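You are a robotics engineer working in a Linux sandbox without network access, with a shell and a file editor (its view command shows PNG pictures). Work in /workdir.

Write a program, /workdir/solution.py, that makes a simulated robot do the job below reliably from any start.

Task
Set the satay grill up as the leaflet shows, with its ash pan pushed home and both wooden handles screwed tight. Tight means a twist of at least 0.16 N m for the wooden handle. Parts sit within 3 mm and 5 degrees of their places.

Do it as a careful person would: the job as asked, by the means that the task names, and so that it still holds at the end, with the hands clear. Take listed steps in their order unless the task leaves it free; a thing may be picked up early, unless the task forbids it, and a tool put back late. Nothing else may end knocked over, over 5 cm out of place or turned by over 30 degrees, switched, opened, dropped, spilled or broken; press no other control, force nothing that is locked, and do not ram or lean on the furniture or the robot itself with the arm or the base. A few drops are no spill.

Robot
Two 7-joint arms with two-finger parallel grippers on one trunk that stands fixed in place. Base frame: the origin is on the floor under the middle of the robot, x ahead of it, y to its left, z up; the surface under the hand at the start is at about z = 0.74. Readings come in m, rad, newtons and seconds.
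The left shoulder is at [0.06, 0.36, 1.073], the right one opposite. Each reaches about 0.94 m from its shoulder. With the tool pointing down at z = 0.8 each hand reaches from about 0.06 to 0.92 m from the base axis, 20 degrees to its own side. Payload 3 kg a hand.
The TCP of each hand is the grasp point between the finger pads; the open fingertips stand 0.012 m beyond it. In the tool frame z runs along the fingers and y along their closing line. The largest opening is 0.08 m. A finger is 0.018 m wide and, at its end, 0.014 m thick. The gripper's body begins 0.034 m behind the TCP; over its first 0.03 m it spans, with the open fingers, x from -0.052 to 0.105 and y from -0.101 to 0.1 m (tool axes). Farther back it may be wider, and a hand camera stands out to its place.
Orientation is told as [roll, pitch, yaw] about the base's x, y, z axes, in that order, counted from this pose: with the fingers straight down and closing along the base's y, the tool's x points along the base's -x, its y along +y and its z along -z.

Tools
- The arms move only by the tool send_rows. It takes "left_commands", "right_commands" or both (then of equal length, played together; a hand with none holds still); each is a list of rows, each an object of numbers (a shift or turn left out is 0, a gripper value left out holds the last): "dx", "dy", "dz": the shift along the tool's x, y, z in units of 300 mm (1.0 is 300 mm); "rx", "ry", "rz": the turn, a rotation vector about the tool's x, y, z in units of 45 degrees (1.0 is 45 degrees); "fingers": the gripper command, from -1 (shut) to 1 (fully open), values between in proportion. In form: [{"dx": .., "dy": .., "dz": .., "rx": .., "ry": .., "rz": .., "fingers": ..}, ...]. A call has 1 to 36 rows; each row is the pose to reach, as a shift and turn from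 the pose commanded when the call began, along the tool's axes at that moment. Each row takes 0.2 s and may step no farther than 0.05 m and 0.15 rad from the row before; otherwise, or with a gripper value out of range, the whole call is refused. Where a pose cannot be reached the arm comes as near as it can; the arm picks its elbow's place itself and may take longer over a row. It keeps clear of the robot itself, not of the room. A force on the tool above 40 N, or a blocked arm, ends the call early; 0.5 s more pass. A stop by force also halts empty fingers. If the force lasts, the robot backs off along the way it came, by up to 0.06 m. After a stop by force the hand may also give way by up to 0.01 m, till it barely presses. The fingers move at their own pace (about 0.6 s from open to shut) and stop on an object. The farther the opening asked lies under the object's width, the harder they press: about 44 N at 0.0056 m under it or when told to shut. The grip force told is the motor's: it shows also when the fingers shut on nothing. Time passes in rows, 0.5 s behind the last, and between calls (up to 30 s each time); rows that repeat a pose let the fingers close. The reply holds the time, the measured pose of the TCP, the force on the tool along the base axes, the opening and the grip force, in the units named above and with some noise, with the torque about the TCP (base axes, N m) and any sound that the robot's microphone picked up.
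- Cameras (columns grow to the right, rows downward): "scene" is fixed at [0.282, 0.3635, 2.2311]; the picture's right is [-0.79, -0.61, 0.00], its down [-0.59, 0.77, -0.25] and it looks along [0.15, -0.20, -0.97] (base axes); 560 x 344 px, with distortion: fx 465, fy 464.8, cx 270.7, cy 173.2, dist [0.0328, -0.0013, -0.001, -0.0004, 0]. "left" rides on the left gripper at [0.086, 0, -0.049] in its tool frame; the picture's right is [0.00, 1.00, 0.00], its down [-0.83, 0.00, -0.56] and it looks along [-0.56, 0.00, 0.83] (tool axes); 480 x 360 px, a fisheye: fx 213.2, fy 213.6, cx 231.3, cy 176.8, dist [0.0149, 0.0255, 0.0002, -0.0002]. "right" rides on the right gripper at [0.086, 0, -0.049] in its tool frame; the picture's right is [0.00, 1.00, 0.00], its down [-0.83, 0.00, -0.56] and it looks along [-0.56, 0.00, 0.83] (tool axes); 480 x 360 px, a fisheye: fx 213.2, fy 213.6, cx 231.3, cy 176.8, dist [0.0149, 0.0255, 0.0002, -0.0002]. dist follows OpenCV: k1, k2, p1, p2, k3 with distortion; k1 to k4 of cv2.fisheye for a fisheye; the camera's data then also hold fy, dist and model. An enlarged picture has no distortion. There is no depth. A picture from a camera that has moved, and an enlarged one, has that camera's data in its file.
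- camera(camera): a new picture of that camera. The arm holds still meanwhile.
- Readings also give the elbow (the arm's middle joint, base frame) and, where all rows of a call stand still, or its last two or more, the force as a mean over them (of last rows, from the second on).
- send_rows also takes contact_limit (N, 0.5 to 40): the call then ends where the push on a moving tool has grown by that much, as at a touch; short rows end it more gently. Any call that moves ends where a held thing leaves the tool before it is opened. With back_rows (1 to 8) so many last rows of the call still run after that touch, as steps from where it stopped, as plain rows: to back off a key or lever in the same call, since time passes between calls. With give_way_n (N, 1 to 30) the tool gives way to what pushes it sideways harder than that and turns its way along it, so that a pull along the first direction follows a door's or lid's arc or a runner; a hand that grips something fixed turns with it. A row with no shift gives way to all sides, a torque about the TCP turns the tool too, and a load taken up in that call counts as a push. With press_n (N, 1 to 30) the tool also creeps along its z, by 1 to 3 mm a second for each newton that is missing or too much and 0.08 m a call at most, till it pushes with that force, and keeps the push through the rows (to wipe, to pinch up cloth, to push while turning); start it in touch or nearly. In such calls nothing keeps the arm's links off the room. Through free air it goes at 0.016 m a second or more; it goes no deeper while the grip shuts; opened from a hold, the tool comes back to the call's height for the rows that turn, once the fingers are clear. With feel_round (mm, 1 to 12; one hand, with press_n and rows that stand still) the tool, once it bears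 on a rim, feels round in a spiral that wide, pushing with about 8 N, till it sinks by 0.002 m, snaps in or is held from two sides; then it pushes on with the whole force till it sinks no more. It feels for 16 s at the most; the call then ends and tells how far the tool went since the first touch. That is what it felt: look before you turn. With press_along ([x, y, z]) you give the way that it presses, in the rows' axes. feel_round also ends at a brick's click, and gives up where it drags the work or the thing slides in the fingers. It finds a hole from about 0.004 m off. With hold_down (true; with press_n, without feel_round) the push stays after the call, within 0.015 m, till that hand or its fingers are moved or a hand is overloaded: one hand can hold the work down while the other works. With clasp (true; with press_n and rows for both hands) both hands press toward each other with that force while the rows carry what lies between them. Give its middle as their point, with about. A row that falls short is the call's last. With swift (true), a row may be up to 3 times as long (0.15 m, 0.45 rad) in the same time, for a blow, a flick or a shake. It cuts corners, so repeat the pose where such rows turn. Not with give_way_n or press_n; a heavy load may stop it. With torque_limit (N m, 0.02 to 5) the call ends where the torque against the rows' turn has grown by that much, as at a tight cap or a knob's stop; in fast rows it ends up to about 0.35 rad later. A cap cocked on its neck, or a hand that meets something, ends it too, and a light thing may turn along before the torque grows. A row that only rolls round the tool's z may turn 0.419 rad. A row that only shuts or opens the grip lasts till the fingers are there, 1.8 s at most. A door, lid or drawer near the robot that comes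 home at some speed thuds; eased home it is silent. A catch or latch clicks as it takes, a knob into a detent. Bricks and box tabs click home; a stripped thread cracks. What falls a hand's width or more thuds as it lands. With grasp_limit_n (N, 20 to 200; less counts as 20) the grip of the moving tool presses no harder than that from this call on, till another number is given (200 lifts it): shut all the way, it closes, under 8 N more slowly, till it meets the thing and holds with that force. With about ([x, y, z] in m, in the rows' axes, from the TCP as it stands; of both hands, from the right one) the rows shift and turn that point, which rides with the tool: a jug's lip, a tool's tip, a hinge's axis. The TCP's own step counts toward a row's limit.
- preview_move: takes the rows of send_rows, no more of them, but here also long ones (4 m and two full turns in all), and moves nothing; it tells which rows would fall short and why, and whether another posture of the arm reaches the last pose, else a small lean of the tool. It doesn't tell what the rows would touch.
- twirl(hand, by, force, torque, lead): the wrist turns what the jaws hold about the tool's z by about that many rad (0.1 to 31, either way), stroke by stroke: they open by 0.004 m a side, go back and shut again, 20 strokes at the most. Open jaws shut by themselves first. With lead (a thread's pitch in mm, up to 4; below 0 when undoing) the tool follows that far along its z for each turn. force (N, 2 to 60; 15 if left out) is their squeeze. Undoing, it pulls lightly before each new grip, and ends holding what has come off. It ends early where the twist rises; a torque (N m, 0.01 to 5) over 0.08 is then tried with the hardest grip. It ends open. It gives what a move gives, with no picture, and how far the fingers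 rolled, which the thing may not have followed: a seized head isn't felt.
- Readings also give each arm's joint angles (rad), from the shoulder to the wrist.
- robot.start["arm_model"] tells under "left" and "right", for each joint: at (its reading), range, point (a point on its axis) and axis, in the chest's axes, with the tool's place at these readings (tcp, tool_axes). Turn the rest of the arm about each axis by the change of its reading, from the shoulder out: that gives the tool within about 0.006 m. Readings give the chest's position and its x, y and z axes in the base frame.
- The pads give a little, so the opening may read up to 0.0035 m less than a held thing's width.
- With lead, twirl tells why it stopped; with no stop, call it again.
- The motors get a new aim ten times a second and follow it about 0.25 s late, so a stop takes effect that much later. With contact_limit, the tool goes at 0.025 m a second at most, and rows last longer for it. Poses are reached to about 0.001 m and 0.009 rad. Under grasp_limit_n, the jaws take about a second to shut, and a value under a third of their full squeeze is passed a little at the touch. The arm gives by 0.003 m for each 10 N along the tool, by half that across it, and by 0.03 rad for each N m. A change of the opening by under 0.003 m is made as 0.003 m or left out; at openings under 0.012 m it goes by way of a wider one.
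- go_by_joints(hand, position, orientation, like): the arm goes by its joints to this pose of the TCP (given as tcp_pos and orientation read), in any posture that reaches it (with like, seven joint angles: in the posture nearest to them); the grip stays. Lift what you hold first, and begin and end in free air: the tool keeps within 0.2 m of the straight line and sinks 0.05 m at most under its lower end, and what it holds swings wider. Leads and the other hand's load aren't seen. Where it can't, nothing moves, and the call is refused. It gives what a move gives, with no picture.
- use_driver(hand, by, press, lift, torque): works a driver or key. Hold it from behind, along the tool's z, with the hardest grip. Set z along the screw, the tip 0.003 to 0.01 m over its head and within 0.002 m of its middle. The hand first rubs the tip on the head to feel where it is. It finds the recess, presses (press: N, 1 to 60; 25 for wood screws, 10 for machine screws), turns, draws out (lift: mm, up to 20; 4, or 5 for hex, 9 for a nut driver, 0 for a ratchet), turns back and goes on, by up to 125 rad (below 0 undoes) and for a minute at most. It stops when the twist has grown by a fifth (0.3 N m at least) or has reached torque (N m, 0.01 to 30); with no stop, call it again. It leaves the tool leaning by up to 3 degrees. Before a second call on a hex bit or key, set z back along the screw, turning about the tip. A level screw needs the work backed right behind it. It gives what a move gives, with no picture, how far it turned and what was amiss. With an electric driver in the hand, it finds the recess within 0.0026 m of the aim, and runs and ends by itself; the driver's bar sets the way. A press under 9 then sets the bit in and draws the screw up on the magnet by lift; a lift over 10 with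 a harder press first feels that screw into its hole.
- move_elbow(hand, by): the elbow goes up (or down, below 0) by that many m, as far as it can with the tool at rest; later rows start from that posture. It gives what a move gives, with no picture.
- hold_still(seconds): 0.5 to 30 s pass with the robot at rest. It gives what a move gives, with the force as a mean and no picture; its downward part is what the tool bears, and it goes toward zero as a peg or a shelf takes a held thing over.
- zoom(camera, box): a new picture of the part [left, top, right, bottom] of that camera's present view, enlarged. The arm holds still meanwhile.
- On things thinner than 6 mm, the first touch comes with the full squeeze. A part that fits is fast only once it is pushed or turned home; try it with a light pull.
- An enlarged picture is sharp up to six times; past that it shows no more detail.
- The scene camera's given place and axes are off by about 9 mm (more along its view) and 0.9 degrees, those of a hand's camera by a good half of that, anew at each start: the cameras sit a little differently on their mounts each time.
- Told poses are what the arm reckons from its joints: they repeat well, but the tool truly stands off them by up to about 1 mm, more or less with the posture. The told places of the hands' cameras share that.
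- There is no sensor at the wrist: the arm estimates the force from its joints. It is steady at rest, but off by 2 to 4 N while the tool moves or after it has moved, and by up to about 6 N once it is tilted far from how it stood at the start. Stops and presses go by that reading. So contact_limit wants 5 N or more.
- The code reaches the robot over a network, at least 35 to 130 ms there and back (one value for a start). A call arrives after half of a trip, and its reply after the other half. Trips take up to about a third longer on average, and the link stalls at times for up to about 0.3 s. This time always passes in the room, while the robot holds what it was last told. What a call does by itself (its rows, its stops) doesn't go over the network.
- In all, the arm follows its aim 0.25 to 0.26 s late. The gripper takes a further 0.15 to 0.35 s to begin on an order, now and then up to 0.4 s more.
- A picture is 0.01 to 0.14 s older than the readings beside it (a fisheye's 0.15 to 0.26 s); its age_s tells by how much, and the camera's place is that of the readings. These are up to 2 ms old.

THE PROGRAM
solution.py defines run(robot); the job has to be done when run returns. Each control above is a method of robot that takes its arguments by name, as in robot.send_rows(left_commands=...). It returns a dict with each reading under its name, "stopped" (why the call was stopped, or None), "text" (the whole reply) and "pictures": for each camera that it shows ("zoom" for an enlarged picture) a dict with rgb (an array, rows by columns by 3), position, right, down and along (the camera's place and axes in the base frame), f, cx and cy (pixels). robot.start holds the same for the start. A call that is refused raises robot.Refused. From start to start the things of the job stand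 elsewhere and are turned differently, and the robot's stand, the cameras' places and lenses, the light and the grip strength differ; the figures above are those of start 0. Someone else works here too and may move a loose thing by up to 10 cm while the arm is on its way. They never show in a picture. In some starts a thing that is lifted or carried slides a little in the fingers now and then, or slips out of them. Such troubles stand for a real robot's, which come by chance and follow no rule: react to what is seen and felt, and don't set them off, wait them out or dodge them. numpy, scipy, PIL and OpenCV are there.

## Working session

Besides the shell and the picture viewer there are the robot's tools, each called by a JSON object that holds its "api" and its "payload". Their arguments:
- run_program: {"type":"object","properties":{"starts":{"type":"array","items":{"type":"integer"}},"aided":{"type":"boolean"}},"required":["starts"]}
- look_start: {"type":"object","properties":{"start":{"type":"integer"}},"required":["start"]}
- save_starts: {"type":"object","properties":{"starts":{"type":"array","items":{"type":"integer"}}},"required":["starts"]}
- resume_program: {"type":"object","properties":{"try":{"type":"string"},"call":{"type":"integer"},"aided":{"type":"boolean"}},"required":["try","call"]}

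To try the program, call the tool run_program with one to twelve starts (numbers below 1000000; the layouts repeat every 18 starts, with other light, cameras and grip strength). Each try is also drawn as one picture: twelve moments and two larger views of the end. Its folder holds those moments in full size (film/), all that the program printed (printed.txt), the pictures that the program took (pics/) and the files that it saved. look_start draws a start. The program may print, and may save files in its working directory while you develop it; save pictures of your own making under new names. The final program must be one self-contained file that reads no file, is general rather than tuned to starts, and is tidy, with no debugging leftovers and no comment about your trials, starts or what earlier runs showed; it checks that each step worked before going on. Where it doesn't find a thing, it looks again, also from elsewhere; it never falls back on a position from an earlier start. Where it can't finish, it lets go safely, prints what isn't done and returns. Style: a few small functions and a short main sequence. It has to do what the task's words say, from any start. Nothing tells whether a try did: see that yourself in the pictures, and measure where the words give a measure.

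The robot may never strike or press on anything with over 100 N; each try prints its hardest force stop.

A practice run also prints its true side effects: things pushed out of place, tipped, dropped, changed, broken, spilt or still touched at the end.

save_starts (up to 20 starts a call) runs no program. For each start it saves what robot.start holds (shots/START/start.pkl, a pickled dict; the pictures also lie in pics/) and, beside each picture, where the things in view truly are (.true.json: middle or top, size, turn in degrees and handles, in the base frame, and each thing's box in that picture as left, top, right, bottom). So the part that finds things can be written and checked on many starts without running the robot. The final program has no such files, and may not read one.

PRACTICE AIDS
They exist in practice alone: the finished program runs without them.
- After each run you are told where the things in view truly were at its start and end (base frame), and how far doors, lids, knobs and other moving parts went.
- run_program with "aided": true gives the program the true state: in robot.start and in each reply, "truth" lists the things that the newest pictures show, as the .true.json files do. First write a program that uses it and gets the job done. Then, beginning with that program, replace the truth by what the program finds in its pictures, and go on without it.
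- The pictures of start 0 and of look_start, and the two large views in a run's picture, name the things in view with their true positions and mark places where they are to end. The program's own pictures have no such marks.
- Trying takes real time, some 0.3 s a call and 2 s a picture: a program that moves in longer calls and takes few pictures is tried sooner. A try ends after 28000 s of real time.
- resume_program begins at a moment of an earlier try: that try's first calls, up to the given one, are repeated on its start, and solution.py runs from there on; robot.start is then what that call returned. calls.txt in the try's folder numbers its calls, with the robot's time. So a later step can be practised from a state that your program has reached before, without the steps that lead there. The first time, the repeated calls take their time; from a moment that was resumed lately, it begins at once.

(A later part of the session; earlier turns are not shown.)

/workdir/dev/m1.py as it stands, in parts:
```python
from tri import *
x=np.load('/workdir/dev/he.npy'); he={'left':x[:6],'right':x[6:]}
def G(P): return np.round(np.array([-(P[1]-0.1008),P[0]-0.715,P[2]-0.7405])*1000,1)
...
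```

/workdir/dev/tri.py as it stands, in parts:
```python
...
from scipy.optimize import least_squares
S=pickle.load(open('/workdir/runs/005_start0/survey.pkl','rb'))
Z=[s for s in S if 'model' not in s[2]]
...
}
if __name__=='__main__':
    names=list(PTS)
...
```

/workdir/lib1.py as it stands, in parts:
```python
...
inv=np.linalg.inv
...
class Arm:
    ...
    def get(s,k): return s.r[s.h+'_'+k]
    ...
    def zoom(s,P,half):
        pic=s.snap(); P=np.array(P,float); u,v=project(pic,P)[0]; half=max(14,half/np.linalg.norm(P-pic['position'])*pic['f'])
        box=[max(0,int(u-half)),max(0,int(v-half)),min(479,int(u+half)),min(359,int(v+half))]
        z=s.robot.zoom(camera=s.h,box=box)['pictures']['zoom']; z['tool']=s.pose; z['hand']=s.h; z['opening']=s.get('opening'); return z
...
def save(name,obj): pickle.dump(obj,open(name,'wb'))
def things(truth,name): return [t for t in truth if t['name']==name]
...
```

{"api": "resume_program", "payload": {"try": "010_start6", "call": 54, "aided": true}}

```text
start 6: the program ran to its end; ended at 275 s after 74 calls; force stops 2, the hardest at 53 N; side effects: none; picture: runs/011_start6/film.png
truly, at the start (base frame, m): satay grill middle [0.682, 0.049, 0.798], turned -95.0 degrees; ash pan middle [0.484, 0.035, 0.752], turned -92.0 degrees; fire grate middle [0.615, 0.366, 0.757], turned 2.0 degrees; charcoal log middle [0.438, 0.235, 0.757], turned -92.0 degrees; skewer bar middle [0.585, -0.215, 0.749], turned 0.0 degrees; charcoal log middle [0.519, 0.231, 0.757], turned -66.0 degrees; skewer bar middle [0.607, -0.281, 0.749], turned -174.0 degrees; wind shield middle [0.521, 0.493, 0.788], turned 24.0 degrees; basting pot middle [0.517, -0.114, 0.764], turned -81.0 degrees; basting pot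 lid middle [0.45, -0.438, 0.755], turned -51.0 degrees; wooden handle middle [0.568, -0.375, 0.756], turned -77.0 degrees; wooden handle middle [0.629, -0.431, 0.756], turned 109.0 degrees; grill leaflet middle [0.933, 0.038, 0.873], turned -90.0 degrees
truly, at the end (base frame, m): satay grill middle [0.684, 0.045, 0.798], turned -94.0 degrees; ash pan middle [0.48, 0.015, 0.752], turned -91.0 degrees; fire grate middle [0.615, 0.366, 0.757], turned 2.0 degrees; charcoal log middle [0.438, 0.235, 0.757], turned -92.0 degrees; skewer bar middle [0.585, -0.215, 0.749], turned 0.0 degrees; charcoal log middle [0.519, 0.231, 0.757], turned -66.0 degrees; skewer bar middle [0.607, -0.281, 0.749], turned -174.0 degrees; wind shield middle [0.521, 0.493, 0.788], turned 24.0 degrees; basting pot middle [0.517, -0.114, 0.764], turned -81.0 degrees; basting pot lid middle [0.45, -0.438, 0.755], turned -51.0 degrees; wooden handle middle [0.7, -0.153, 0.847], turned -118.0 degrees; grill leaflet middle [0.933, 0.038, 0.873], turned -90.0 degrees; satay tray middle [0.92, -0.4, 0.751], turned -93.0 degrees
0.1585  0.9304] err [47.6 -4.1 21.3] [-0.017  0.193  0.208] F [3.5, 0.0, 0.8] o 0.0597 stopped in row 8 (right hand): the force on the tool passed its limit at 53 N (the readings are from after the stop) (hand on the other arm); the commanded pose is now the measured one
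[[-0.939  0.035  0.342  0.434]
 [ 0.033  0.999 -0.012  0.037]
 [-0.342  0.    -0.94   0.756]
 [ 0.     0.     0.     1.   ]]
left -> [ 0.5192 -0.1226  1.0134] err [  85.2 -159.3   56.9] [ 0.118 -0.418  0.241] F [-4.2, 3.5, -2.4] o 0.0521 
left -> [0.4438 0.0202 0.7781] err [  9.8 -16.5  21.6] [ 0.011 -0.037 -0.002] F [2.8, 0.9, 5.9] o 0.0517 stopped in row 16 (left hand): the force on the tool passed its limit at 53 N (the readings are from after the stop); the commanded pose is now the measured one
left grip 0 0.0 22.9 
left -> [0.4344 0.0365 0.7897] err [ 0.4 -0.2 -1.3] [ 0.006  0.    -0.002] F [1.8, 0.8, 0.5] o 0.0 
  FT [1.8, 0.8, 0.6] [-0.11, 0.31, -0.08] 0.0
   TRUE [([0.48, 0.015, 0.752], -91.0, 0)]
left -> [0.5414 0.0551 0.7891] err [ 0.6 -0.2 -1.9] [ 0.009  0.005 -0.005] F [1.1, 1.5, 0.4] o 0.0 
left -> [0.6161 0.0506 0.7884] err [ 0.5  0.2 -2.6] [ 0.009  0.005 -0.007] F [1.5, 0.5, 1.3] o 0.0 
   TRUE [([0.48, 0.015, 0.752], -91.0, 0)]
left -> [0.6391 0.0489 0.7897] err [-10.5   0.7  -1.3] [ 0.01   0.002 -0.006] F [1.1, 1.7, 3.2] o 0.0 stopped in row 14 (left hand): the force on the tool changed by as much as was asked; the commanded pose now lies on the row's line, as far along as the tool got
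  FT [1.6, 1.6, 3.5] [-0.23, 0.32, -0.08] 0.0
   TRUE [([0.48, 0.015, 0.752], -91.0, 0)]
   TRUE [([0.684, 0.045, 0.798], -94.0, 0)]
['t: 267.6', 'stops so far: 2, the hardest at 53 N'] [ 0.00026268 -0.0066202  -0.00032649]
left -> [0.647  0.0485 0.792 ] err [-6.6  0.5  1. ] [ 0.002 -0.014 -0.003] F [-4.0, 0.3, 5.0] o 0.0 stopped in row 11 (left hand): the force on the tool changed by as much as was asked; the commanded pose now lies on the row's line, as far along as the tool got
['t: 270.7', 'stops so far: 2, the hardest at 53 N', "stopped in row 11 (left hand): the force on the tool changed by as much as was asked; the commanded pose now lies on the row's line, as far along as the tool got"]
  FT [-3.6, 0.6, 5.2] [-0.08, -0.11, 0.0] 0.0
   TRUE [([0.48, 0.015, 0.752], -91.0, 0)]
   TRUE [([0.684, 0.045, 0.798], -94.0, 0)]
[-0.00010217  0.00171163  0.00216237]
left grip 0.05 0.0498 0.1 
left -> [0.6202 0.0512 0.8643] err [ 1.5  0.7 -2.5] [-0.002  0.016  0.002] F [2.2, 1.2, 0.7] o 0.0498
```

```bash
cd /workdir; head -c 1800 runs/011_start6/printed.txt; echo; sed -n 98,106p runs/011_start6/calls.txt; ls
```

```text
right grip 0 0.0315 29.4 
0 -0.003 0.07 0.14 [] | -0.01 -0.008 -0.13 -0.06 [] | -0.02 -0.021 -0.23 -0.14 [] | -0.04 -0.04 -0.21 -0.13 [] | -0.08 -0.075 -0.25 -0.15 [] | -0.15 -0.144 -0.21 -0.27 [] | -0.25 -0.247 -0.13 -0.06 [] | -0.15 -0.162 0.19 0.16 [] | -0.05 -0.064 0.27 0.19 [] | 0 -0.014 0.39 0.34 [] | 0.03 0.004 0.78 0.74 [] | 0.06 0.039 0.77 0.71 [] | 0.1 0.077 0.67 0.55 [] | 0.15 0.13 0.67 0.54 [] | 0.2 0.182 0.59 0.48 [] | 0.25 0.233 0.41 0.39 [] | 0.3 0.283 0.41 0.36 [] | 0.4 0.376 0.75 0.61 [] | 0.5 0.479 0.63 0.59 [] | 0.6 0.584 0.4 0.3 [] | 0.7 0.686 0.45 0.34 [] | 0.8 0.779 0.67 0.49 [] |    TRUE [([0.7, -0.153, 0.847], -118.0, 0), ([0.629, -0.431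, 0.756], 109.0, 90)]
   TRUE [([0.684, 0.046, 0.798], -94.0, 0)]
right grip 0.06 0.0597 0.0 
right -> [ 0.6996 -0.1519  0.9575] err [-0.3  1.   0.2] [ 0.001 -0.002 -0.003] F [1.6, -1.2, 3.0] o 0.0597 
right -> [ 0.6215 -0.1585  0.9304] err [47.6 -4.1 21.3] [-0.017  0.193  0.208] F [3.5, 0.0, 0.8] o 0.0597 stopped in row 8 (right hand): the force on the tool passed its limit at 53 N (the readings are from after the stop) (hand on the other arm); the commanded pose is now the measured one
[[-0.939  0.035  0.342  0.434]
 [ 0.033  0.999 -0.012  0.037]
 [-0.342  0.    -0.94   0.756]
 [ 0.     0.     0.     1.   ]]
left -> [ 0.5192 -0.1226  1.0134] err [  85.2 -159.3   56.9] [ 0.118 -0.418  0.241] F [-4.2, 3.5, -2.4] o 0.0521 
left -> [0.4438 0.0202 0.7781] err [  9.8 -16.5  21.6] [ 0.011 -0.037 -0.002] F [2.8, 0.9, 5.9] o 0.0517 stopped in row 16 (left hand): the force on the tool passed its limit at 53 N (the readings are from after the stop); the commanded pose is now the measured one
left grip 0 0.0 22.9 
left -> [0.4344 0.0365 0.7897] err [ 0.4 -0.2 -1.3] [ 0.006  0.    -0.002] F [1.8, 0.8, 0.5] o 0.0 
  FT [1.8, 
98 238.3 s send_rows
99 239.9 s hold_still
100 240.0 s camera
101 241.2 s send_rows
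102 242.5 s send_rows
103 244.6 s send_rows
104 245.8 s send_rows
105 249.8 s send_rows
106 251.4 s send_rows
body.py
dev
lib0.py
lib1.py
pics
runs
shots
solution.py
start0
truthlib.py
```

```bash
cd /workdir; mkdir -p src; cat > src/a_geometry.py <<'EOF'
"""Sets the satay grill up as its leaflet shows.

Every part is known by its shape. The hand cameras find the parts and fit these shapes to
the edges in their pictures; a planner then picks a hand and a grasp that are in reach and
clear of everything else. Poses are 4x4 matrices in the base frame; lengths are in metres,
except in the shape tables, which are in millimetres.
"""
from itertools import product

import cv2
import numpy as np
from numpy.linalg import inv, norm
from scipy.ndimage import gaussian_filter1d
from scipy.spatial import ConvexHull, cKDTree
from scipy.spatial.transform import Rotation

PI = np.pi
MM = 0.001
DEG = PI / 180


class Trouble(Exception):
    """A step did not go as planned."""


# ---------------------------------------------------------------- poses and shapes

def shift(x=0.0, y=0.0, z=0.0):
    pose = np.eye(4)
    pose[:3, 3] = x, y, z
    return pose


def turn(x=0.0, y=0.0, z=0.0):
    pose = np.eye(4)
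    pose[:3, :3] = Rotation.from_rotvec([x, y, z]).as_matrix()
    return pose


def flat(x, y, z, yaw):
    return shift(x, y, z) @ turn(z=yaw)


def nudge(twist):
    return shift(*twist[:3]) @ turn(*twist[3:])


def twist_of(pose):
    return np.r_[pose[:3, 3], Rotation.from_matrix(pose[:3, :3]).as_rotvec()]


def yaw_of(pose):
    return np.arctan2(pose[1, 0], pose[0, 0])


def apply(pose, points):
    return points @ pose[:3, :3].T + pose[:3, 3]


def gap(a, b):
    """The distance and the angle between two poses."""
    twist = twist_of(inv(a) @ b)
    return norm(twist[:3]), norm(twist[3:])


def between(a, b, count):
    """Poses at even steps on the straight way from a to b, with b as the last."""
    twist = twist_of(inv(a) @ b)
    return [a @ nudge(twist * i / count) for i in range(1, count + 1)]


def box(xs, ys, zs):
    return np.array(list(product(xs, ys, zs)), float)


def prism(xs, outline):
    return np.array([(x, y, z) for x in xs for y, z in outline], float)


def lathe(*profile, sides=range(32)):
    angles = np.array(sides) * PI / 16
    return np.array([(r * np.cos(a), r * np.sin(a), z) for r, z in profile for a in angles])


def tube(*section):
    return [lathe(*section, sides=(i, i + 1)) for i in range(32)]


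def mirrored(*solids, signs=(-1, 1, 1)):
    return [*solids, *(solid * signs for solid in solids)]


class Shape:
    """Convex solids, with sample points along their edges and all over their faces."""

    def __init__(self, solids, step=4):
        hulls = [ConvexHull(solid * MM) for solid in solids]
        planes = [np.unique(hull.equations.round(7), axis=0) for hull in hulls]
        self.planes = np.vstack(planes)
        self.firsts = np.cumsum([0] + [len(p) for p in planes[:-1]])
        edges = np.array([edge for hull in hulls for edge in self.edges(hull, step * MM)])
        points, _, one, two = edges.transpose(1, 0, 2)
        bare = np.ones(len(edges), bool)
        for a, b in ((one, two), (two, one)):
            inward = a * (a * b).sum(1, keepdims=True) - b
            inward /= norm(inward, axis=1, keepdims=True)
            bare &= self.distance(points + 0.2 * MM * (inward + a / 2)) > 0
        self.points, self.tangents, self.one, self.two = edges[bare].transpose(1, 0, 2)
        skin = np.vstack([self.points] + [self.skin(hull) for hull in hulls])
        self.cloud = skin[np.unique((skin / (6 * MM)).round(), axis=0, return_index=True)[1]]

    @staticmethod
    def edges(hull, step):
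        normals = hull.equations[:, :3]
        for i, j in ((i, j) for i, others in enumerate(hull.neighbors) for j in others if i < j):
            if normals[i] @ normals[j] < 0.9999:
                a, b = hull.points[np.intersect1d(hull.simplices[i], hull.simplices[j])]
                count = max(1, round(norm(b - a) / step))
                for t in (np.arange(count) + 0.5) / count:
                    yield a + t * (b - a), (b - a) / norm(b - a), normals[i], normals[j]

    @staticmethod
    def skin(hull):
        points = [hull.points]
        for corners in hull.points[hull.simplices]:
            count = int(norm(corners - corners[[1, 2, 0]], axis=1).max() / (6 * MM)) + 1
            i, j = np.triu_indices(count + 1)
            points.append(np.c_[i, j - i, count - j] @ corners / count)
        return np.vstack(points)

    def distance(self, points):
        """How far at least each point lies outside the shape (below 0: inside)."""
        heights = points @ self.planes[:, :3].T + self.planes[:, 3]
        return np.maximum.reduceat(heights, self.firsts, axis=1).min(1)

    def hides(self, points, eye, margin=0.0):
        """Whether the shape, grown by the margin, lies between each point and the eye."""
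        here = points @ self.planes[:, :3].T + self.planes[:, 3] - margin
        rate = (eye - points) @ self.planes[:, :3].T + 1e-12
        enter = np.maximum.reduceat(np.where(rate < 0, -here / rate, 0), self.firsts, axis=1)
        leave = np.minimum.reduceat(np.where(rate > 0, -here / rate, 1), self.firsts, axis=1)
        return (np.maximum(enter, 0) < np.minimum(leave, 1)).any(1)

    def outline(self, eye):
        """The indices of the edge points that show from the eye."""
        one, two = (((eye - self.points) * n).sum(1) > 0 for n in (self.one, self.two))
        sharp = (self.one * self.two).sum(1) < 0.8
        shown = np.flatnonzero((one != two) | (one & sharp))
        lifted = self.points + 0.1 * MM * (self.one + self.two)
        return shown[~self.hides(lifted[shown], eye)]

EOF
cat > src/c_vision.py <<'EOF'

# ---------------------------------------------------------------- pictures

class View:
    """A picture, the pose of its camera, and the things that may hide others in it."""

    def __init__(self, picture, hand=None, blocks=()):
        self.picture, self.hand, self.blocks = picture, hand, list(blocks)
        self.told = camera_pose(picture)
        self.fix = np.eye(4)
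        self.image = cv2.GaussianBlur(np.log(picture["rgb"].astype(np.float32) + 25), (0, 0), 0.7)
        self.grain = np.median(norm(self.image[:, 2:] - self.image[:, :-2], axis=2))

    @property
    def pose(self):
        return self.told @ self.fix

    def pixels(self, points):
        return project(self.picture, points)

    def inside(self, pixels, border=3):
        height, width = self.image.shape[:2]
        return ((pixels > border) & (pixels < (width - border, height - border))).all(-1)

    def sample(self, image, pixels):
        pixels = pixels.astype(np.float32)
        return cv2.remap(image, pixels, None, cv2.INTER_LINEAR, borderMode=cv2.BORDER_REPLICATE)

    def hidden(self, points, blocks, margin):
        """Whether each point (camera frame) lies behind the hands or the given things."""
        result = np.zeros(len(points), bool)
        for shape, pose in self.blocks + list(blocks):
            into = inv(pose) @ self.pose
            result |= shape.hides(apply(into, points), into[:3, 3], margin)
        return result


def camera_pose(picture):
    pose = shift(*picture["position"])
    axes = np.c_[picture["right"], picture["down"], picture["along"]]
    pose[:3, :3] = Rotation.from_matrix(axes).as_matrix()
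    return pose


def project(picture, points):
    """The pixels of points that are given in the camera's frame."""
    side, depth = points[..., :2], points[..., 2:]
    if picture.get("model") == "fisheye":
        radius = norm(side, axis=-1, keepdims=True) + 1e-9
        angle = np.arctan2(radius, depth)
        bent = 1 + sum(k * angle ** (2 * i + 2) for i, k in enumerate(picture["dist"]))
        side = side / radius * angle * bent
    else:
        side = side / np.maximum(depth, 1e-6)
    return side * (picture["f"], picture.get("fy", picture["f"])) + (picture["cx"], picture["cy"])


def edge_profiles(shape, view, placing, x, blocks, reach):
    """For each edge point that shows: the edge strength across it, pixel by pixel, and how
    many pixels it moves across per unit of each unknown."""
    pose = placing(x, view)
    shown = shape.outline(inv(pose)[:3, 3])
    shown = shown[view.inside(view.pixels(apply(pose, shape.points[shown])))]
    shown = shown[~view.hidden(apply(pose, shape.points[shown]), blocks, 1 * MM)]
    if not len(shown):
        return np.zeros((0, 2 * reach + 1)), np.zeros((0, len(x)))
    points = shape.points[shown]
    pixels = view.pixels(apply(pose, points))
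    along = view.pixels(apply(pose, points + 0.1 * MM * shape.tangents[shown])) - pixels
    along /= norm(along, axis=1, keepdims=True) + 1e-9
    across = along[:, ::-1] * (1, -1)
    slopes = [((view.pixels(apply(placing(x + step, view), points)) - pixels) * across).sum(1) / 0.01
              for step in np.eye(len(x)) * 0.01]
    line = pixels[:, None] + np.arange(-reach - 1, reach + 2)[:, None] * across[:, None]
    colours = sum(view.sample(view.image, line + k * along[:, None]) for k in (-2, 0, 2)) / 3
    return norm(colours[:, 2:] - colours[:, :-2], axis=2) / (view.grain + 0.005), np.array(slopes).T


def edge_peaks(strength):
    """Keeps the local maxima alone, each rated from 0 to 1, and tells their sub-pixel offsets."""
    left, right = np.roll(strength, 1, 1), np.roll(strength, -1, 1)
    peak = (strength > left) & (strength >= right)
    peak[:, [0, -1]] = False
    offsets = np.where(peak, (right - left) / (2 * (2 * strength - left - right) + 1e-9), 0)
    return peak * strength ** 2 / (strength ** 2 + 16), offsets


def search_edges(peaks, slopes):
    """A shrinking random search for the change of the unknowns that meets the most edges."""
    random, size, reach = np.random.default_rng(0), slopes.shape[1], peaks.shape[1] // 2
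    mean, spread = np.zeros(size), np.eye(size)
    rows = np.arange(len(peaks))
    for _ in range(10):
        width = np.sqrt(((slopes @ spread) * slopes).sum(1).mean())
        smooth = gaussian_filter1d(peaks, max(0.7, width / 6), axis=1, mode="constant")
        tries = np.vstack([mean, random.multivariate_normal(mean, spread, 500)])
        columns = np.clip((tries @ slopes.T).round().astype(int) + reach, 0, 2 * reach)
        best = tries[np.argsort(-smooth[rows, columns].mean(1))[:25]]
        mean, spread = best[:8].mean(0), 0.7 * np.cov(best.T) + 0.2 * spread
    return mean


def fit(shape, views, placing, size, blocks=(), search=True):
    """Fits a shape to the edges in the views. placing(x, view) is the shape's pose in the
    camera's frame for unknowns x, each expected within about 1. Gives x and the share of
    the shape's edges that were found."""
    x, share = np.zeros(size), 0.0
    for reach, width in [(60, None)] * search + [(6, 2.0), (5, 1.2), (4, 0.8), (4, 0.8)]:
        found = [edge_profiles(shape, view, placing, x, blocks, reach) for view in views]
        strength, slopes = (np.vstack(items) for items in zip(*found))
        if len(strength) < 12:
            return x, 0.0
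        peaks, offsets = edge_peaks(strength)
        if width is None:
            few = slice(None, None, 1 + len(peaks) // 1200)
            x = search_edges(peaks[few], slopes[few])
            continue
        offsets, change = offsets + np.arange(-reach, reach + 1), np.zeros(size)
        for _ in range(6):
            weights = peaks * np.exp(-0.5 * ((offsets - (slopes @ change)[:, None]) / width) ** 2)
            normal = slopes.T @ (slopes * weights.sum(1)[:, None]) + 4 * np.eye(size)
            change = np.linalg.solve(normal, slopes.T @ (weights * offsets).sum(1) - 4 * x)
        x, share = x + change, (weights.max(1) > 0.25).mean()
    return x, share


def fit_pose(shape, pose, views, spread, blocks=()):
    """Fits a pose that may be off by about the spread (mm and degrees, in its own axes)."""
    free = np.diag(np.multiply(spread, [MM] * 3 + [DEG] * 3))[np.array(spread) > 0]
    x, share = fit(shape, views, lambda x, view: inv(view.pose) @ pose @ nudge(x @ free), len(free), blocks)
    return pose @ nudge(x @ free), share

EOF
cat > dev/dims.py <<'EOF'
import sys,pickle,time; sys.path.insert(0,'/workdir')
exec(open('/workdir/src/a_geometry.py').read()+open('/workdir/src/c_vision.py').read())
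from PIL import Image
def grill(d):
    g=d.__getitem__
    W,T,L,H=g('W'),g('T'),g('L'),g('H')
    tooth=lambda a,b: prism((L-T,L),[(a,H),(b,H),(b,g('ch')),(b-g('cw'),g('top')),(a+g('cw'),g('top')),(a,g('ch'))])
    ring=[s+(g('rx'),-g('ry'),0) for s in tube((g('ri0'),g('rf')),(g('ri1'),g('rt')),(g('ro'),g('rt')),(g('ro'),g('rf')))+[lathe((g('ro'),g('rb')),(g('ro'),g('rf')))]]
    return [box((-L,L),(-W,W),(g('f0'),g('f1'))), box((T-L,L-T),(W-T,W),(g('f1'),H)), box((-g('sx'),g('sx')),(-W,T-W),(g('sz'),H)),
      *mirrored(box((g('sx'),L-T),(-W,T-W),(g('f1'),H)), box((L-T,L),(-W,W),(g('f1'),H)), tooth(-W,-g('n1')),tooth(-g('n0'),g('n0')),tooth(g('n1'),W),
        box((g('sx'),g('sx')+T),(T-W,W-T),(g('f1'),g('dz'))), box((g('lx'),L-T),(T-W,W-T),(g('lz')-4,g('lz'))),
        box((L,g('ux')),(-g('uw'),g('uw')),(g('u0'),g('u1'))), lathe((g('sr'),g('u1')),(g('sr'),g('st')-1.2),(g('sr')-1,g('st')),sides=range(0,32,2))+(g('stx'),0,0),
        *mirrored(box((g('gx0'),g('gx1')),(g('gy0'),g('gy1')),(0,g('f0'))),signs=(1,-1,1)),
        prism((g('cx0'),g('cx1')),[(g('cy0'),g('cz0')),(g('cy1'),g('cz0')),(g('cy1'),g('cz1')),(g('cy0'),g('cz1')-10)])),
      box((g('bx0'),L),(-W-8,-W),(g('rb'),g('rf'))), *ring]
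DG=dict(W=51.5,T=3,L=140,H=105,ch=113,cw=2.5,top=117,rx=138.5,ry=88,ri0=27,ri1=28.5,ro=31.5,rf=57,rt=71,rb=54,f0=30,f1=33,sx=93,sz=55,n0=24,n1=36,dz=62,lx=129.5,lz=62,ux=212,uw=14,u0=76,u1=80,sr=4,st=94,stx=198,gx0=120,gx1=136,gy0=36,gy1=51,cx0=108,cx1=130,cy0=57,cy1=60,cz0=65,cz1=106,bx0=119)
def draw(view,shape,pose,blocks=()):
    im=view.picture['rgb'].copy(); im=cv2.resize(im,None,fx=1,fy=1)
    M=inv(view.pose)@pose; s=shape.outline(inv(M)[:3,3]); P=apply(M,shape.points[s]); P=P[~view.hidden(P,blocks,0.001)]
    for u,v in view.pixels(P):
        if abs(u)<2000 and abs(v)<2000: cv2.circle(im,(int(round(u*16)),int(round(v*16))),14,(255,0,255),-1,cv2.LINE_AA,4)
    return im
def sheet(ims,name,cols=3,rot=True):
    ims=[i[::-1,::-1] if rot else i for i in ims]
    h=max(i.shape[0] for i in ims); w=max(i.shape[1] for i in ims)
    ims=[np.pad(i,((0,h-i.shape[0]),(0,w-i.shape[1]),(0,0))) for i in ims]
    while len(ims)%cols: ims.append(np.zeros_like(ims[0]))
    Image.fromarray(np.vstack([np.hstack(ims[i:i+cols]) for i in range(0,len(ims),cols)])).save(name)
def fit_dims(make,D,fixed,views,poses,step=3,iters=4,cam=(1.0,0.2),sig=1.5):
    """views' poses nudged each; dims by moving edge points with the faces' planes"""
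    keys=[k for k in D if k not in fixed]; D=dict(D); S=np.array([cam[0]*MM]*3+[cam[1]*DEG]*3)
    for it in range(iters):
        sh=Shape(make(D),step); width=[2.5,1.5,1.0,0.8,0.8,0.8][it]
        moves=[]
        for k in keys:
            s2=Shape(make({**D,k:D[k]+0.02}),step)
            F=lambda s: np.c_[s.points,0.002*(s.one+s.two)]
            dd,ii=cKDTree(F(s2)).query(F(sh)); mv=(s2.points[ii]-sh.points)/0.02; mv[dd>0.1*MM]=0; moves.append(mv)
        moves=np.array(moves); n=len(keys)+6*len(views); PK=[];OF=[];SL=[]
        for j,(v,pose) in enumerate(zip(views,poses)):
            placing=lambda x,v: inv(v.pose@nudge(x*S))@pose
            st,sl=edge_profiles(sh,v,placing,np.zeros(6),(),7)
            M=placing(np.zeros(6),v); s=sh.outline(inv(M)[:3,3]); s=s[v.inside(v.pixels(apply(M,sh.points[s])))]; s=s[~v.hidden(apply(M,sh.points[s]),(),MM)]
            px=v.pixels(apply(M,sh.points[s])); al=v.pixels(apply(M,sh.points[s]+0.1*MM*sh.tangents[s]))-px; al/=norm(al,axis=1,keepdims=True)+1e-9; ac=al[:,::-1]*(1,-1)
            J=np.zeros((len(s),n)); J[:,len(keys)+6*j:len(keys)+6*j+6]=sl
            for i in range(len(keys)): J[:,i]=((v.pixels(apply(M,sh.points[s]+0.05*moves[i][s]))-px)*ac).sum(1)/0.05*sig
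            pk,of=edge_peaks(st); PK.append(pk);OF.append(of+np.arange(-7,8));SL.append(J)
        pk,of,J=map(np.vstack,(PK,OF,SL)); ch=np.zeros(n)
        for _ in range(8):
            w=pk*np.exp(-0.5*((of-(J@ch)[:,None])/width)**2); A=J.T@(J*w.sum(1)[:,None])+8*np.eye(n); ch=np.linalg.solve(A,J.T@(w*of).sum(1))
        for i,k in enumerate(keys): D[k]+=ch[i]*sig
        for j,v in enumerate(views): v.fix=v.fix@nudge(ch[len(keys)+6*j:][:6]*S)
        print('share',(w.max(1)>0.25).mean().round(3))
    sd=np.sqrt(np.diag(inv(A)))*sig
    print(' '.join(f'{k}={D[k]:.2f}({sd[i]:.2f})' for i,k in enumerate(keys)))
    return D
def load0():
    S=pickle.load(open('/workdir/runs/005_start0/survey.pkl','rb')); he=np.load('/workdir/dev/he.npy'); V=[]
    for h,_,p in S:
        if 'model' not in p:
            v=View(p,h); v.fix=nudge(he[:6] if h=='left' else he[6:]); V.append(v)
    return V
if __name__=='__main__':
    V=load0(); t=time.time(); sh=Shape(grill(DG),3); print(time.time()-t,len(sh.points),len(sh.cloud),len(sh.planes))
    G=flat(0.715,0.1008,0.741,-PI/2); vs=[V[i] for i in (0,1,2,3,4,5,6,7,8,9,20,21,22,23)]
    for v in vs:
        S=np.array([MM]*3+[0.2*DEG]*3); t=time.time()
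        x,q=fit(sh,[v],lambda x,v: inv(v.pose@nudge(x*S))@G,6); v.fix=v.fix@nudge(x*S); print(x.round(1),round(q,2),round(time.time()-t,2),round(v.grain,3))
    D=fit_dims(grill,DG,('ux','top'),vs,[G]*len(vs),iters=5)
    sh=Shape(grill(D),3)
    sheet([draw(V[i],sh,G) for i in (0,2,3,8,20,22)],'/workdir/pics/m.png')
EOF
python3 dev/dims.py
```

```text
0.21814966201782227 2534 5311 462
[-0.3  1.3  0.9  1.7  0.  -0. ] 0.69 0.12 0.028
[ 0.   1.6  0.4  1.8  0.1 -0.2] 0.79 0.1 0.029
[ 0.9 -0.1 -0.3  0.4 -0.1 -0.1] 0.59 0.13 0.03
[-0.5  0.7  2.1  1.5  0.1  0.1] 0.64 0.12 0.027
[0.5 1.  2.5 2.5 0.3 0.1] 0.85 0.12 0.022
[-0.1  0.9  2.3  1.5 -0.8  0. ] 0.69 0.14 0.025
[-0.6 -0.6  1.4  0.1  0.3  0.3] 0.78 0.1 0.021
[-0.5 -0.6  0.8  0.4  0.3  0. ] 0.73 0.09 0.023
[-1.1  1.1  2.5  1.2  0.9  0.2] 0.68 0.13 0.031
[-0.5 -0.8  1.6  1.3  0.3  0.4] 0.67 0.12 0.026
[ 0.  -0.4  2.  -0.2 -0.5 -0.6] 0.75 0.16 0.024
[-0.3  0.3  0.2  0.1  0.1 -0.2] 0.62 0.09 0.022
[ 1.2  0.1 -0.9  0.5 -0.2 -1.7] 0.83 0.12 0.018
[ 0.2  0.7 -2.7  0.3 -0.1  0.1] 0.98 0.1 0.014
share 0.972
share 0.96
share 0.934
share 0.913
share 0.914
W=51.88(0.02) T=2.84(0.01) L=139.84(0.04) H=104.69(0.04) ch=112.93(0.12) cw=2.82(0.05) rx=138.02(0.05) ry=87.95(0.05) ri0=27.00(0.53) ri1=28.27(0.03) ro=31.10(0.03) rf=57.40(0.22) rt=72.07(0.06) rb=54.21(0.09) f0=30.28(0.06) f1=33.48(0.08) sx=92.14(0.05) sz=56.27(0.07) n0=24.14(0.04) n1=35.87(0.05) dz=60.67(0.07) lx=129.51(0.06) lz=63.94(0.07) uw=13.87(0.02) u0=76.52(0.06) u1=79.77(0.05) sr=3.98(0.02) st=94.20(0.06) stx=197.06(0.05) gx0=118.24(0.10) gx1=136.10(0.11) gy0=37.13(0.04) gy1=50.67(0.07) cx0=107.95(0.07) cx1=129.94(0.06) cy0=57.66(0.09) cy1=60.37(0.05) cz0=64.14(0.46) cz1=105.83(0.11) bx0=118.34(0.09)
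```

View /workdir/pics/m.png

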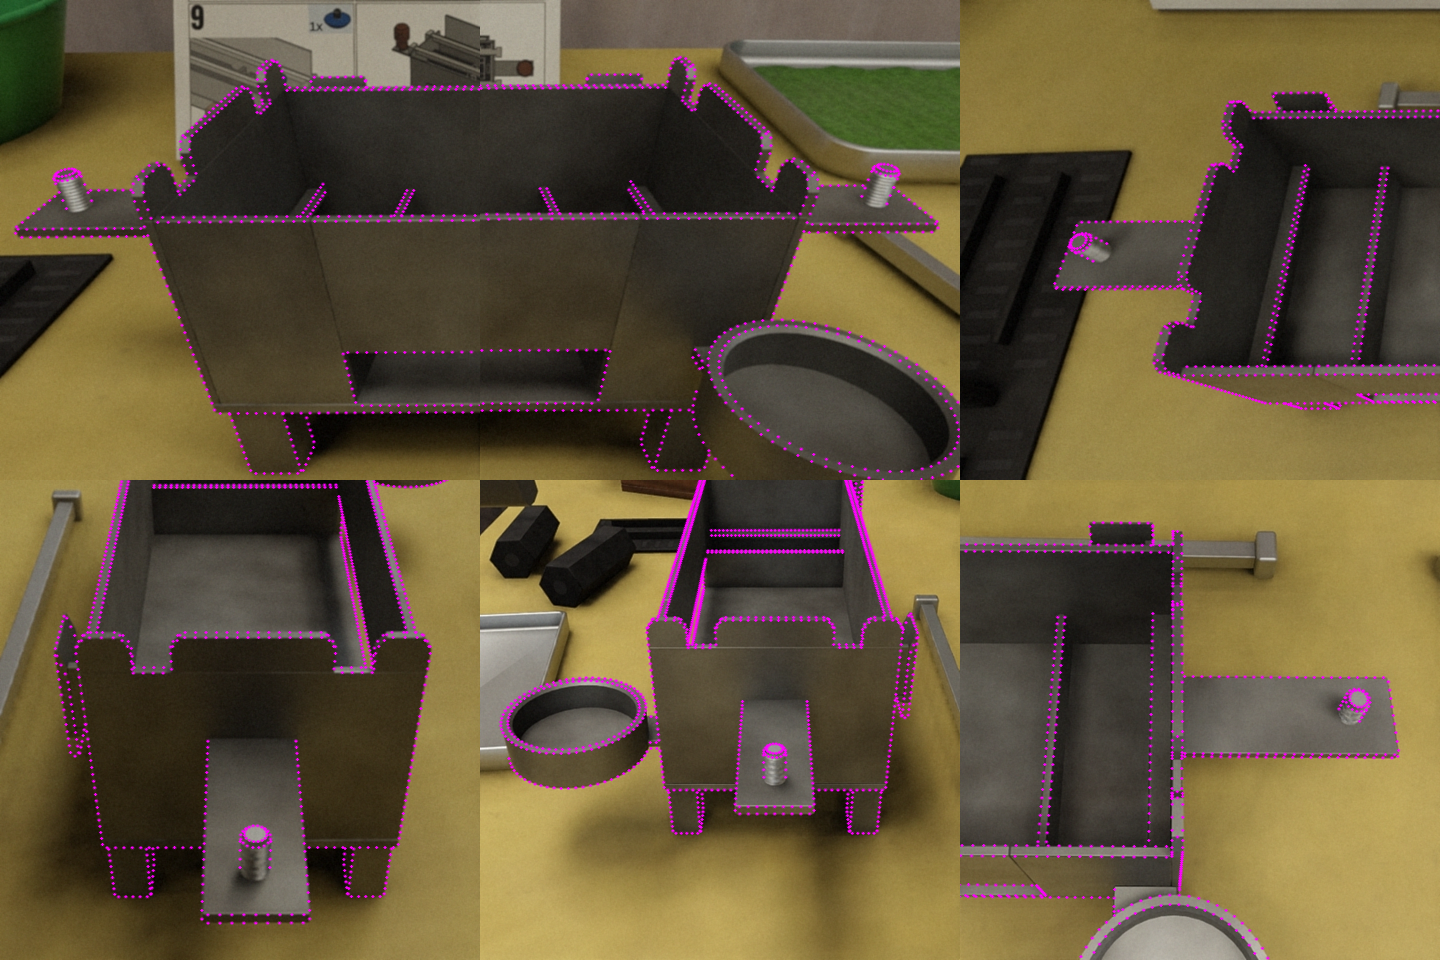

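```bash
cd /workdir && ls -la . src dev runs && cat src/a_geometry.py
```

```text
.:
total 64
drwxr-xr-x  8 agent agent 4096 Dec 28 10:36 .
drwxr-xr-x 22 root  root  4096 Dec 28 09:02 ..
-rw-r--r--  1 agent agent 2091 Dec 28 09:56 body.py
drwxr-xr-x  2 agent agent 4096 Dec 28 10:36 dev
-rw-r--r--  1 agent agent 4332 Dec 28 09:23 lib0.py
-rw-r--r--  1 agent agent 5094 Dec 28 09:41 lib1.py
drwxr-xr-x  2 agent agent 4096 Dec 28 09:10 pics
drwxr-xr-x 12 agent agent 4096 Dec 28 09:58 runs
drwxr-xr-x 20 agent agent 4096 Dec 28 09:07 shots
-rw-r--r--  1 agent agent 7185 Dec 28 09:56 solution.py
drwxr-xr-x  2 agent agent 4096 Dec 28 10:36 src
drwxr-xr-x  3 agent agent 4096 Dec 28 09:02 start0
-rw-r--r--  1 agent agent  249 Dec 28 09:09 truthlib.py

dev:
total 32
drwxr-xr-x 2 agent agent 4096 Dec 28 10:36 .
drwxr-xr-x 8 agent agent 4096 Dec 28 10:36 ..
-rw-r--r-- 1 agent agent 5358 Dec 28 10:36 dims.py
-rw-r--r-- 1 agent agent  224 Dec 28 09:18 he.npy
-rw-r--r-- 1 agent agent 4051 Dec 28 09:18 m1.py
-rw-r--r-- 1 agent agent 1342 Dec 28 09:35 m2.py
-rw-r--r-- 1 agent agent 2867 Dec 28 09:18 tri.py

runs:
total 48
drwxr-xr-x 12 agent agent 4096 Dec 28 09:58 .
drwxr-xr-x  8 agent agent 4096 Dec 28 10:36 ..
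drwxr-xr-x  4 agent agent 4096 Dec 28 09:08 002_start0
drwxr-xr-x  4 agent agent 4096 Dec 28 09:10 003_start0
drwxr-xr-x  4 agent agent 4096 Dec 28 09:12 004_start0
drwxr-xr-x  4 agent agent 4096 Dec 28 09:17 005_start0
drwxr-xr-x  4 agent agent 4096 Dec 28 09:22 006_start8
drwxr-xr-x  4 agent agent 4096 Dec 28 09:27 007_start8
drwxr-xr-x  4 agent agent 4096 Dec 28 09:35 008_start6
drwxr-xr-x  4 agent agent 4096 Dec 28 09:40 009_start6
drwxr-xr-x  4 agent agent 4096 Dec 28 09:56 010_start6
drwxr-xr-x  4 agent agent 4096 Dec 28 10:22 011_start6

src:
total 24
drwxr-xr-x 2 agent agent 4096 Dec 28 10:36 .
drwxr-xr-x 8 agent agent 4096 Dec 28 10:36 ..
-rw-r--r-- 1 agent agent 5483 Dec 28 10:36 a_geometry.py
-rw-r--r-- 1 agent agent 6396 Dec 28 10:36 c_vision.py
"""Sets the satay grill up as its leaflet shows.

Every part is known by its shape. The hand cameras find the parts and fit these shapes to
the edges in their pictures; a planner then picks a hand and a grasp that are in reach and
clear of everything else. Poses are 4x4 matrices in the base frame; lengths are in metres,
except in the shape tables, which are in millimetres.
"""
from itertools import product

import cv2
import numpy as np
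from numpy.linalg import inv, norm
from scipy.ndimage import gaussian_filter1d
from scipy.spatial import ConvexHull, cKDTree
from scipy.spatial.transform import Rotation

PI = np.pi
MM = 0.001
DEG = PI / 180


class Trouble(Exception):
    """A step did not go as planned."""


# ---------------------------------------------------------------- poses and shapes

def shift(x=0.0, y=0.0, z=0.0):
    pose = np.eye(4)
    pose[:3, 3] = x, y, z
    return pose


def turn(x=0.0, y=0.0, z=0.0):
    pose = np.eye(4)
    pose[:3, :3] = Rotation.from_rotvec([x, y, z]).as_matrix()
    return pose


def flat(x, y, z, yaw):
    return shift(x, y, z) @ turn(z=yaw)


def nudge(twist):
    return shift(*twist[:3]) @ turn(*twist[3:])


def twist_of(pose):
    return np.r_[pose[:3, 3], Rotation.from_matrix(pose[:3, :3]).as_rotvec()]


def yaw_of(pose):
    return np.arctan2(pose[1, 0], pose[0, 0])


def apply(pose, points):
    return points @ pose[:3, :3].T + pose[:3, 3]


def gap(a, b):
    """The distance and the angle between two poses."""
    twist = twist_of(inv(a) @ b)
    return norm(twist[:3]), norm(twist[3:])


def between(a, b, count):
    """Poses at even steps on the straight way from a to b, with b as the last."""
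    twist = twist_of(inv(a) @ b)
    return [a @ nudge(twist * i / count) for i in range(1, count + 1)]


def box(xs, ys, zs):
    return np.array(list(product(xs, ys, zs)), float)


def prism(xs, outline):
    return np.array([(x, y, z) for x in xs for y, z in outline], float)


def lathe(*profile, sides=range(32)):
    angles = np.array(sides) * PI / 16
    return np.array([(r * np.cos(a), r * np.sin(a), z) for r, z in profile for a in angles])


def tube(*section):
    return [lathe(*section, sides=(i, i + 1)) for i in range(32)]


def mirrored(*solids, signs=(-1, 1, 1)):
    return [*solids, *(solid * signs for solid in solids)]


class Shape:
    """Convex solids, with sample points along their edges and all over their faces."""

    def __init__(self, solids, step=4):
        hulls = [ConvexHull(solid * MM) for solid in solids]
        planes = [np.unique(hull.equations.round(7), axis=0) for hull in hulls]
        self.planes = np.vstack(planes)
        self.firsts = np.cumsum([0] + [len(p) for p in planes[:-1]])
        edges = np.array([edge for hull in hulls for edge in self.edges(hull, step * MM)])
        points, _, one, two = edges.transpose(1, 0, 2)
        bare = np.ones(len(edges), bool)
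        for a, b in ((one, two), (two, one)):
            inward = a * (a * b).sum(1, keepdims=True) - b
            inward /= norm(inward, axis=1, keepdims=True)
            bare &= self.distance(points + 0.2 * MM * (inward + a / 2)) > 0
        self.points, self.tangents, self.one, self.two = edges[bare].transpose(1, 0, 2)
        skin = np.vstack([self.points] + [self.skin(hull) for hull in hulls])
        self.cloud = skin[np.unique((skin / (6 * MM)).round(), axis=0, return_index=True)[1]]

    @staticmethod
    def edges(hull, step):
        normals = hull.equations[:, :3]
        for i, j in ((i, j) for i, others in enumerate(hull.neighbors) for j in others if i < j):
            if normals[i] @ normals[j] < 0.9999:
                a, b = hull.points[np.intersect1d(hull.simplices[i], hull.simplices[j])]
                count = max(1, round(norm(b - a) / step))
                for t in (np.arange(count) + 0.5) / count:
                    yield a + t * (b - a), (b - a) / norm(b - a), normals[i], normals[j]

    @staticmethod
    def skin(hull):
        points = [hull.points]
        for corners in hull.points[hull.simplices]:
            count = int(norm(corners - corners[[1, 2, 0]], axis=1).max() / (6 * MM)) + 1
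            i, j = np.triu_indices(count + 1)
            points.append(np.c_[i, j - i, count - j] @ corners / count)
        return np.vstack(points)

    def distance(self, points):
        """How far at least each point lies outside the shape (below 0: inside)."""
        heights = points @ self.planes[:, :3].T + self.planes[:, 3]
        return np.maximum.reduceat(heights, self.firsts, axis=1).min(1)

    def hides(self, points, eye, margin=0.0):
        """Whether the shape, grown by the margin, lies between each point and the eye."""
        here = points @ self.planes[:, :3].T + self.planes[:, 3] - margin
        rate = (eye - points) @ self.planes[:, :3].T + 1e-12
        enter = np.maximum.reduceat(np.where(rate < 0, -here / rate, 0), self.firsts, axis=1)
        leave = np.minimum.reduceat(np.where(rate > 0, -here / rate, 1), self.firsts, axis=1)
        return (np.maximum(enter, 0) < np.minimum(leave, 1)).any(1)

    def outline(self, eye):
        """The indices of the edge points that show from the eye."""
        one, two = (((eye - self.points) * n).sum(1) > 0 for n in (self.one, self.two))
        sharp = (self.one * self.two).sum(1) < 0.8
        shown = np.flatnonzero((one != two) | (one & sharp))
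        lifted = self.points + 0.1 * MM * (self.one + self.two)
        return shown[~self.hides(lifted[shown], eye)]
```

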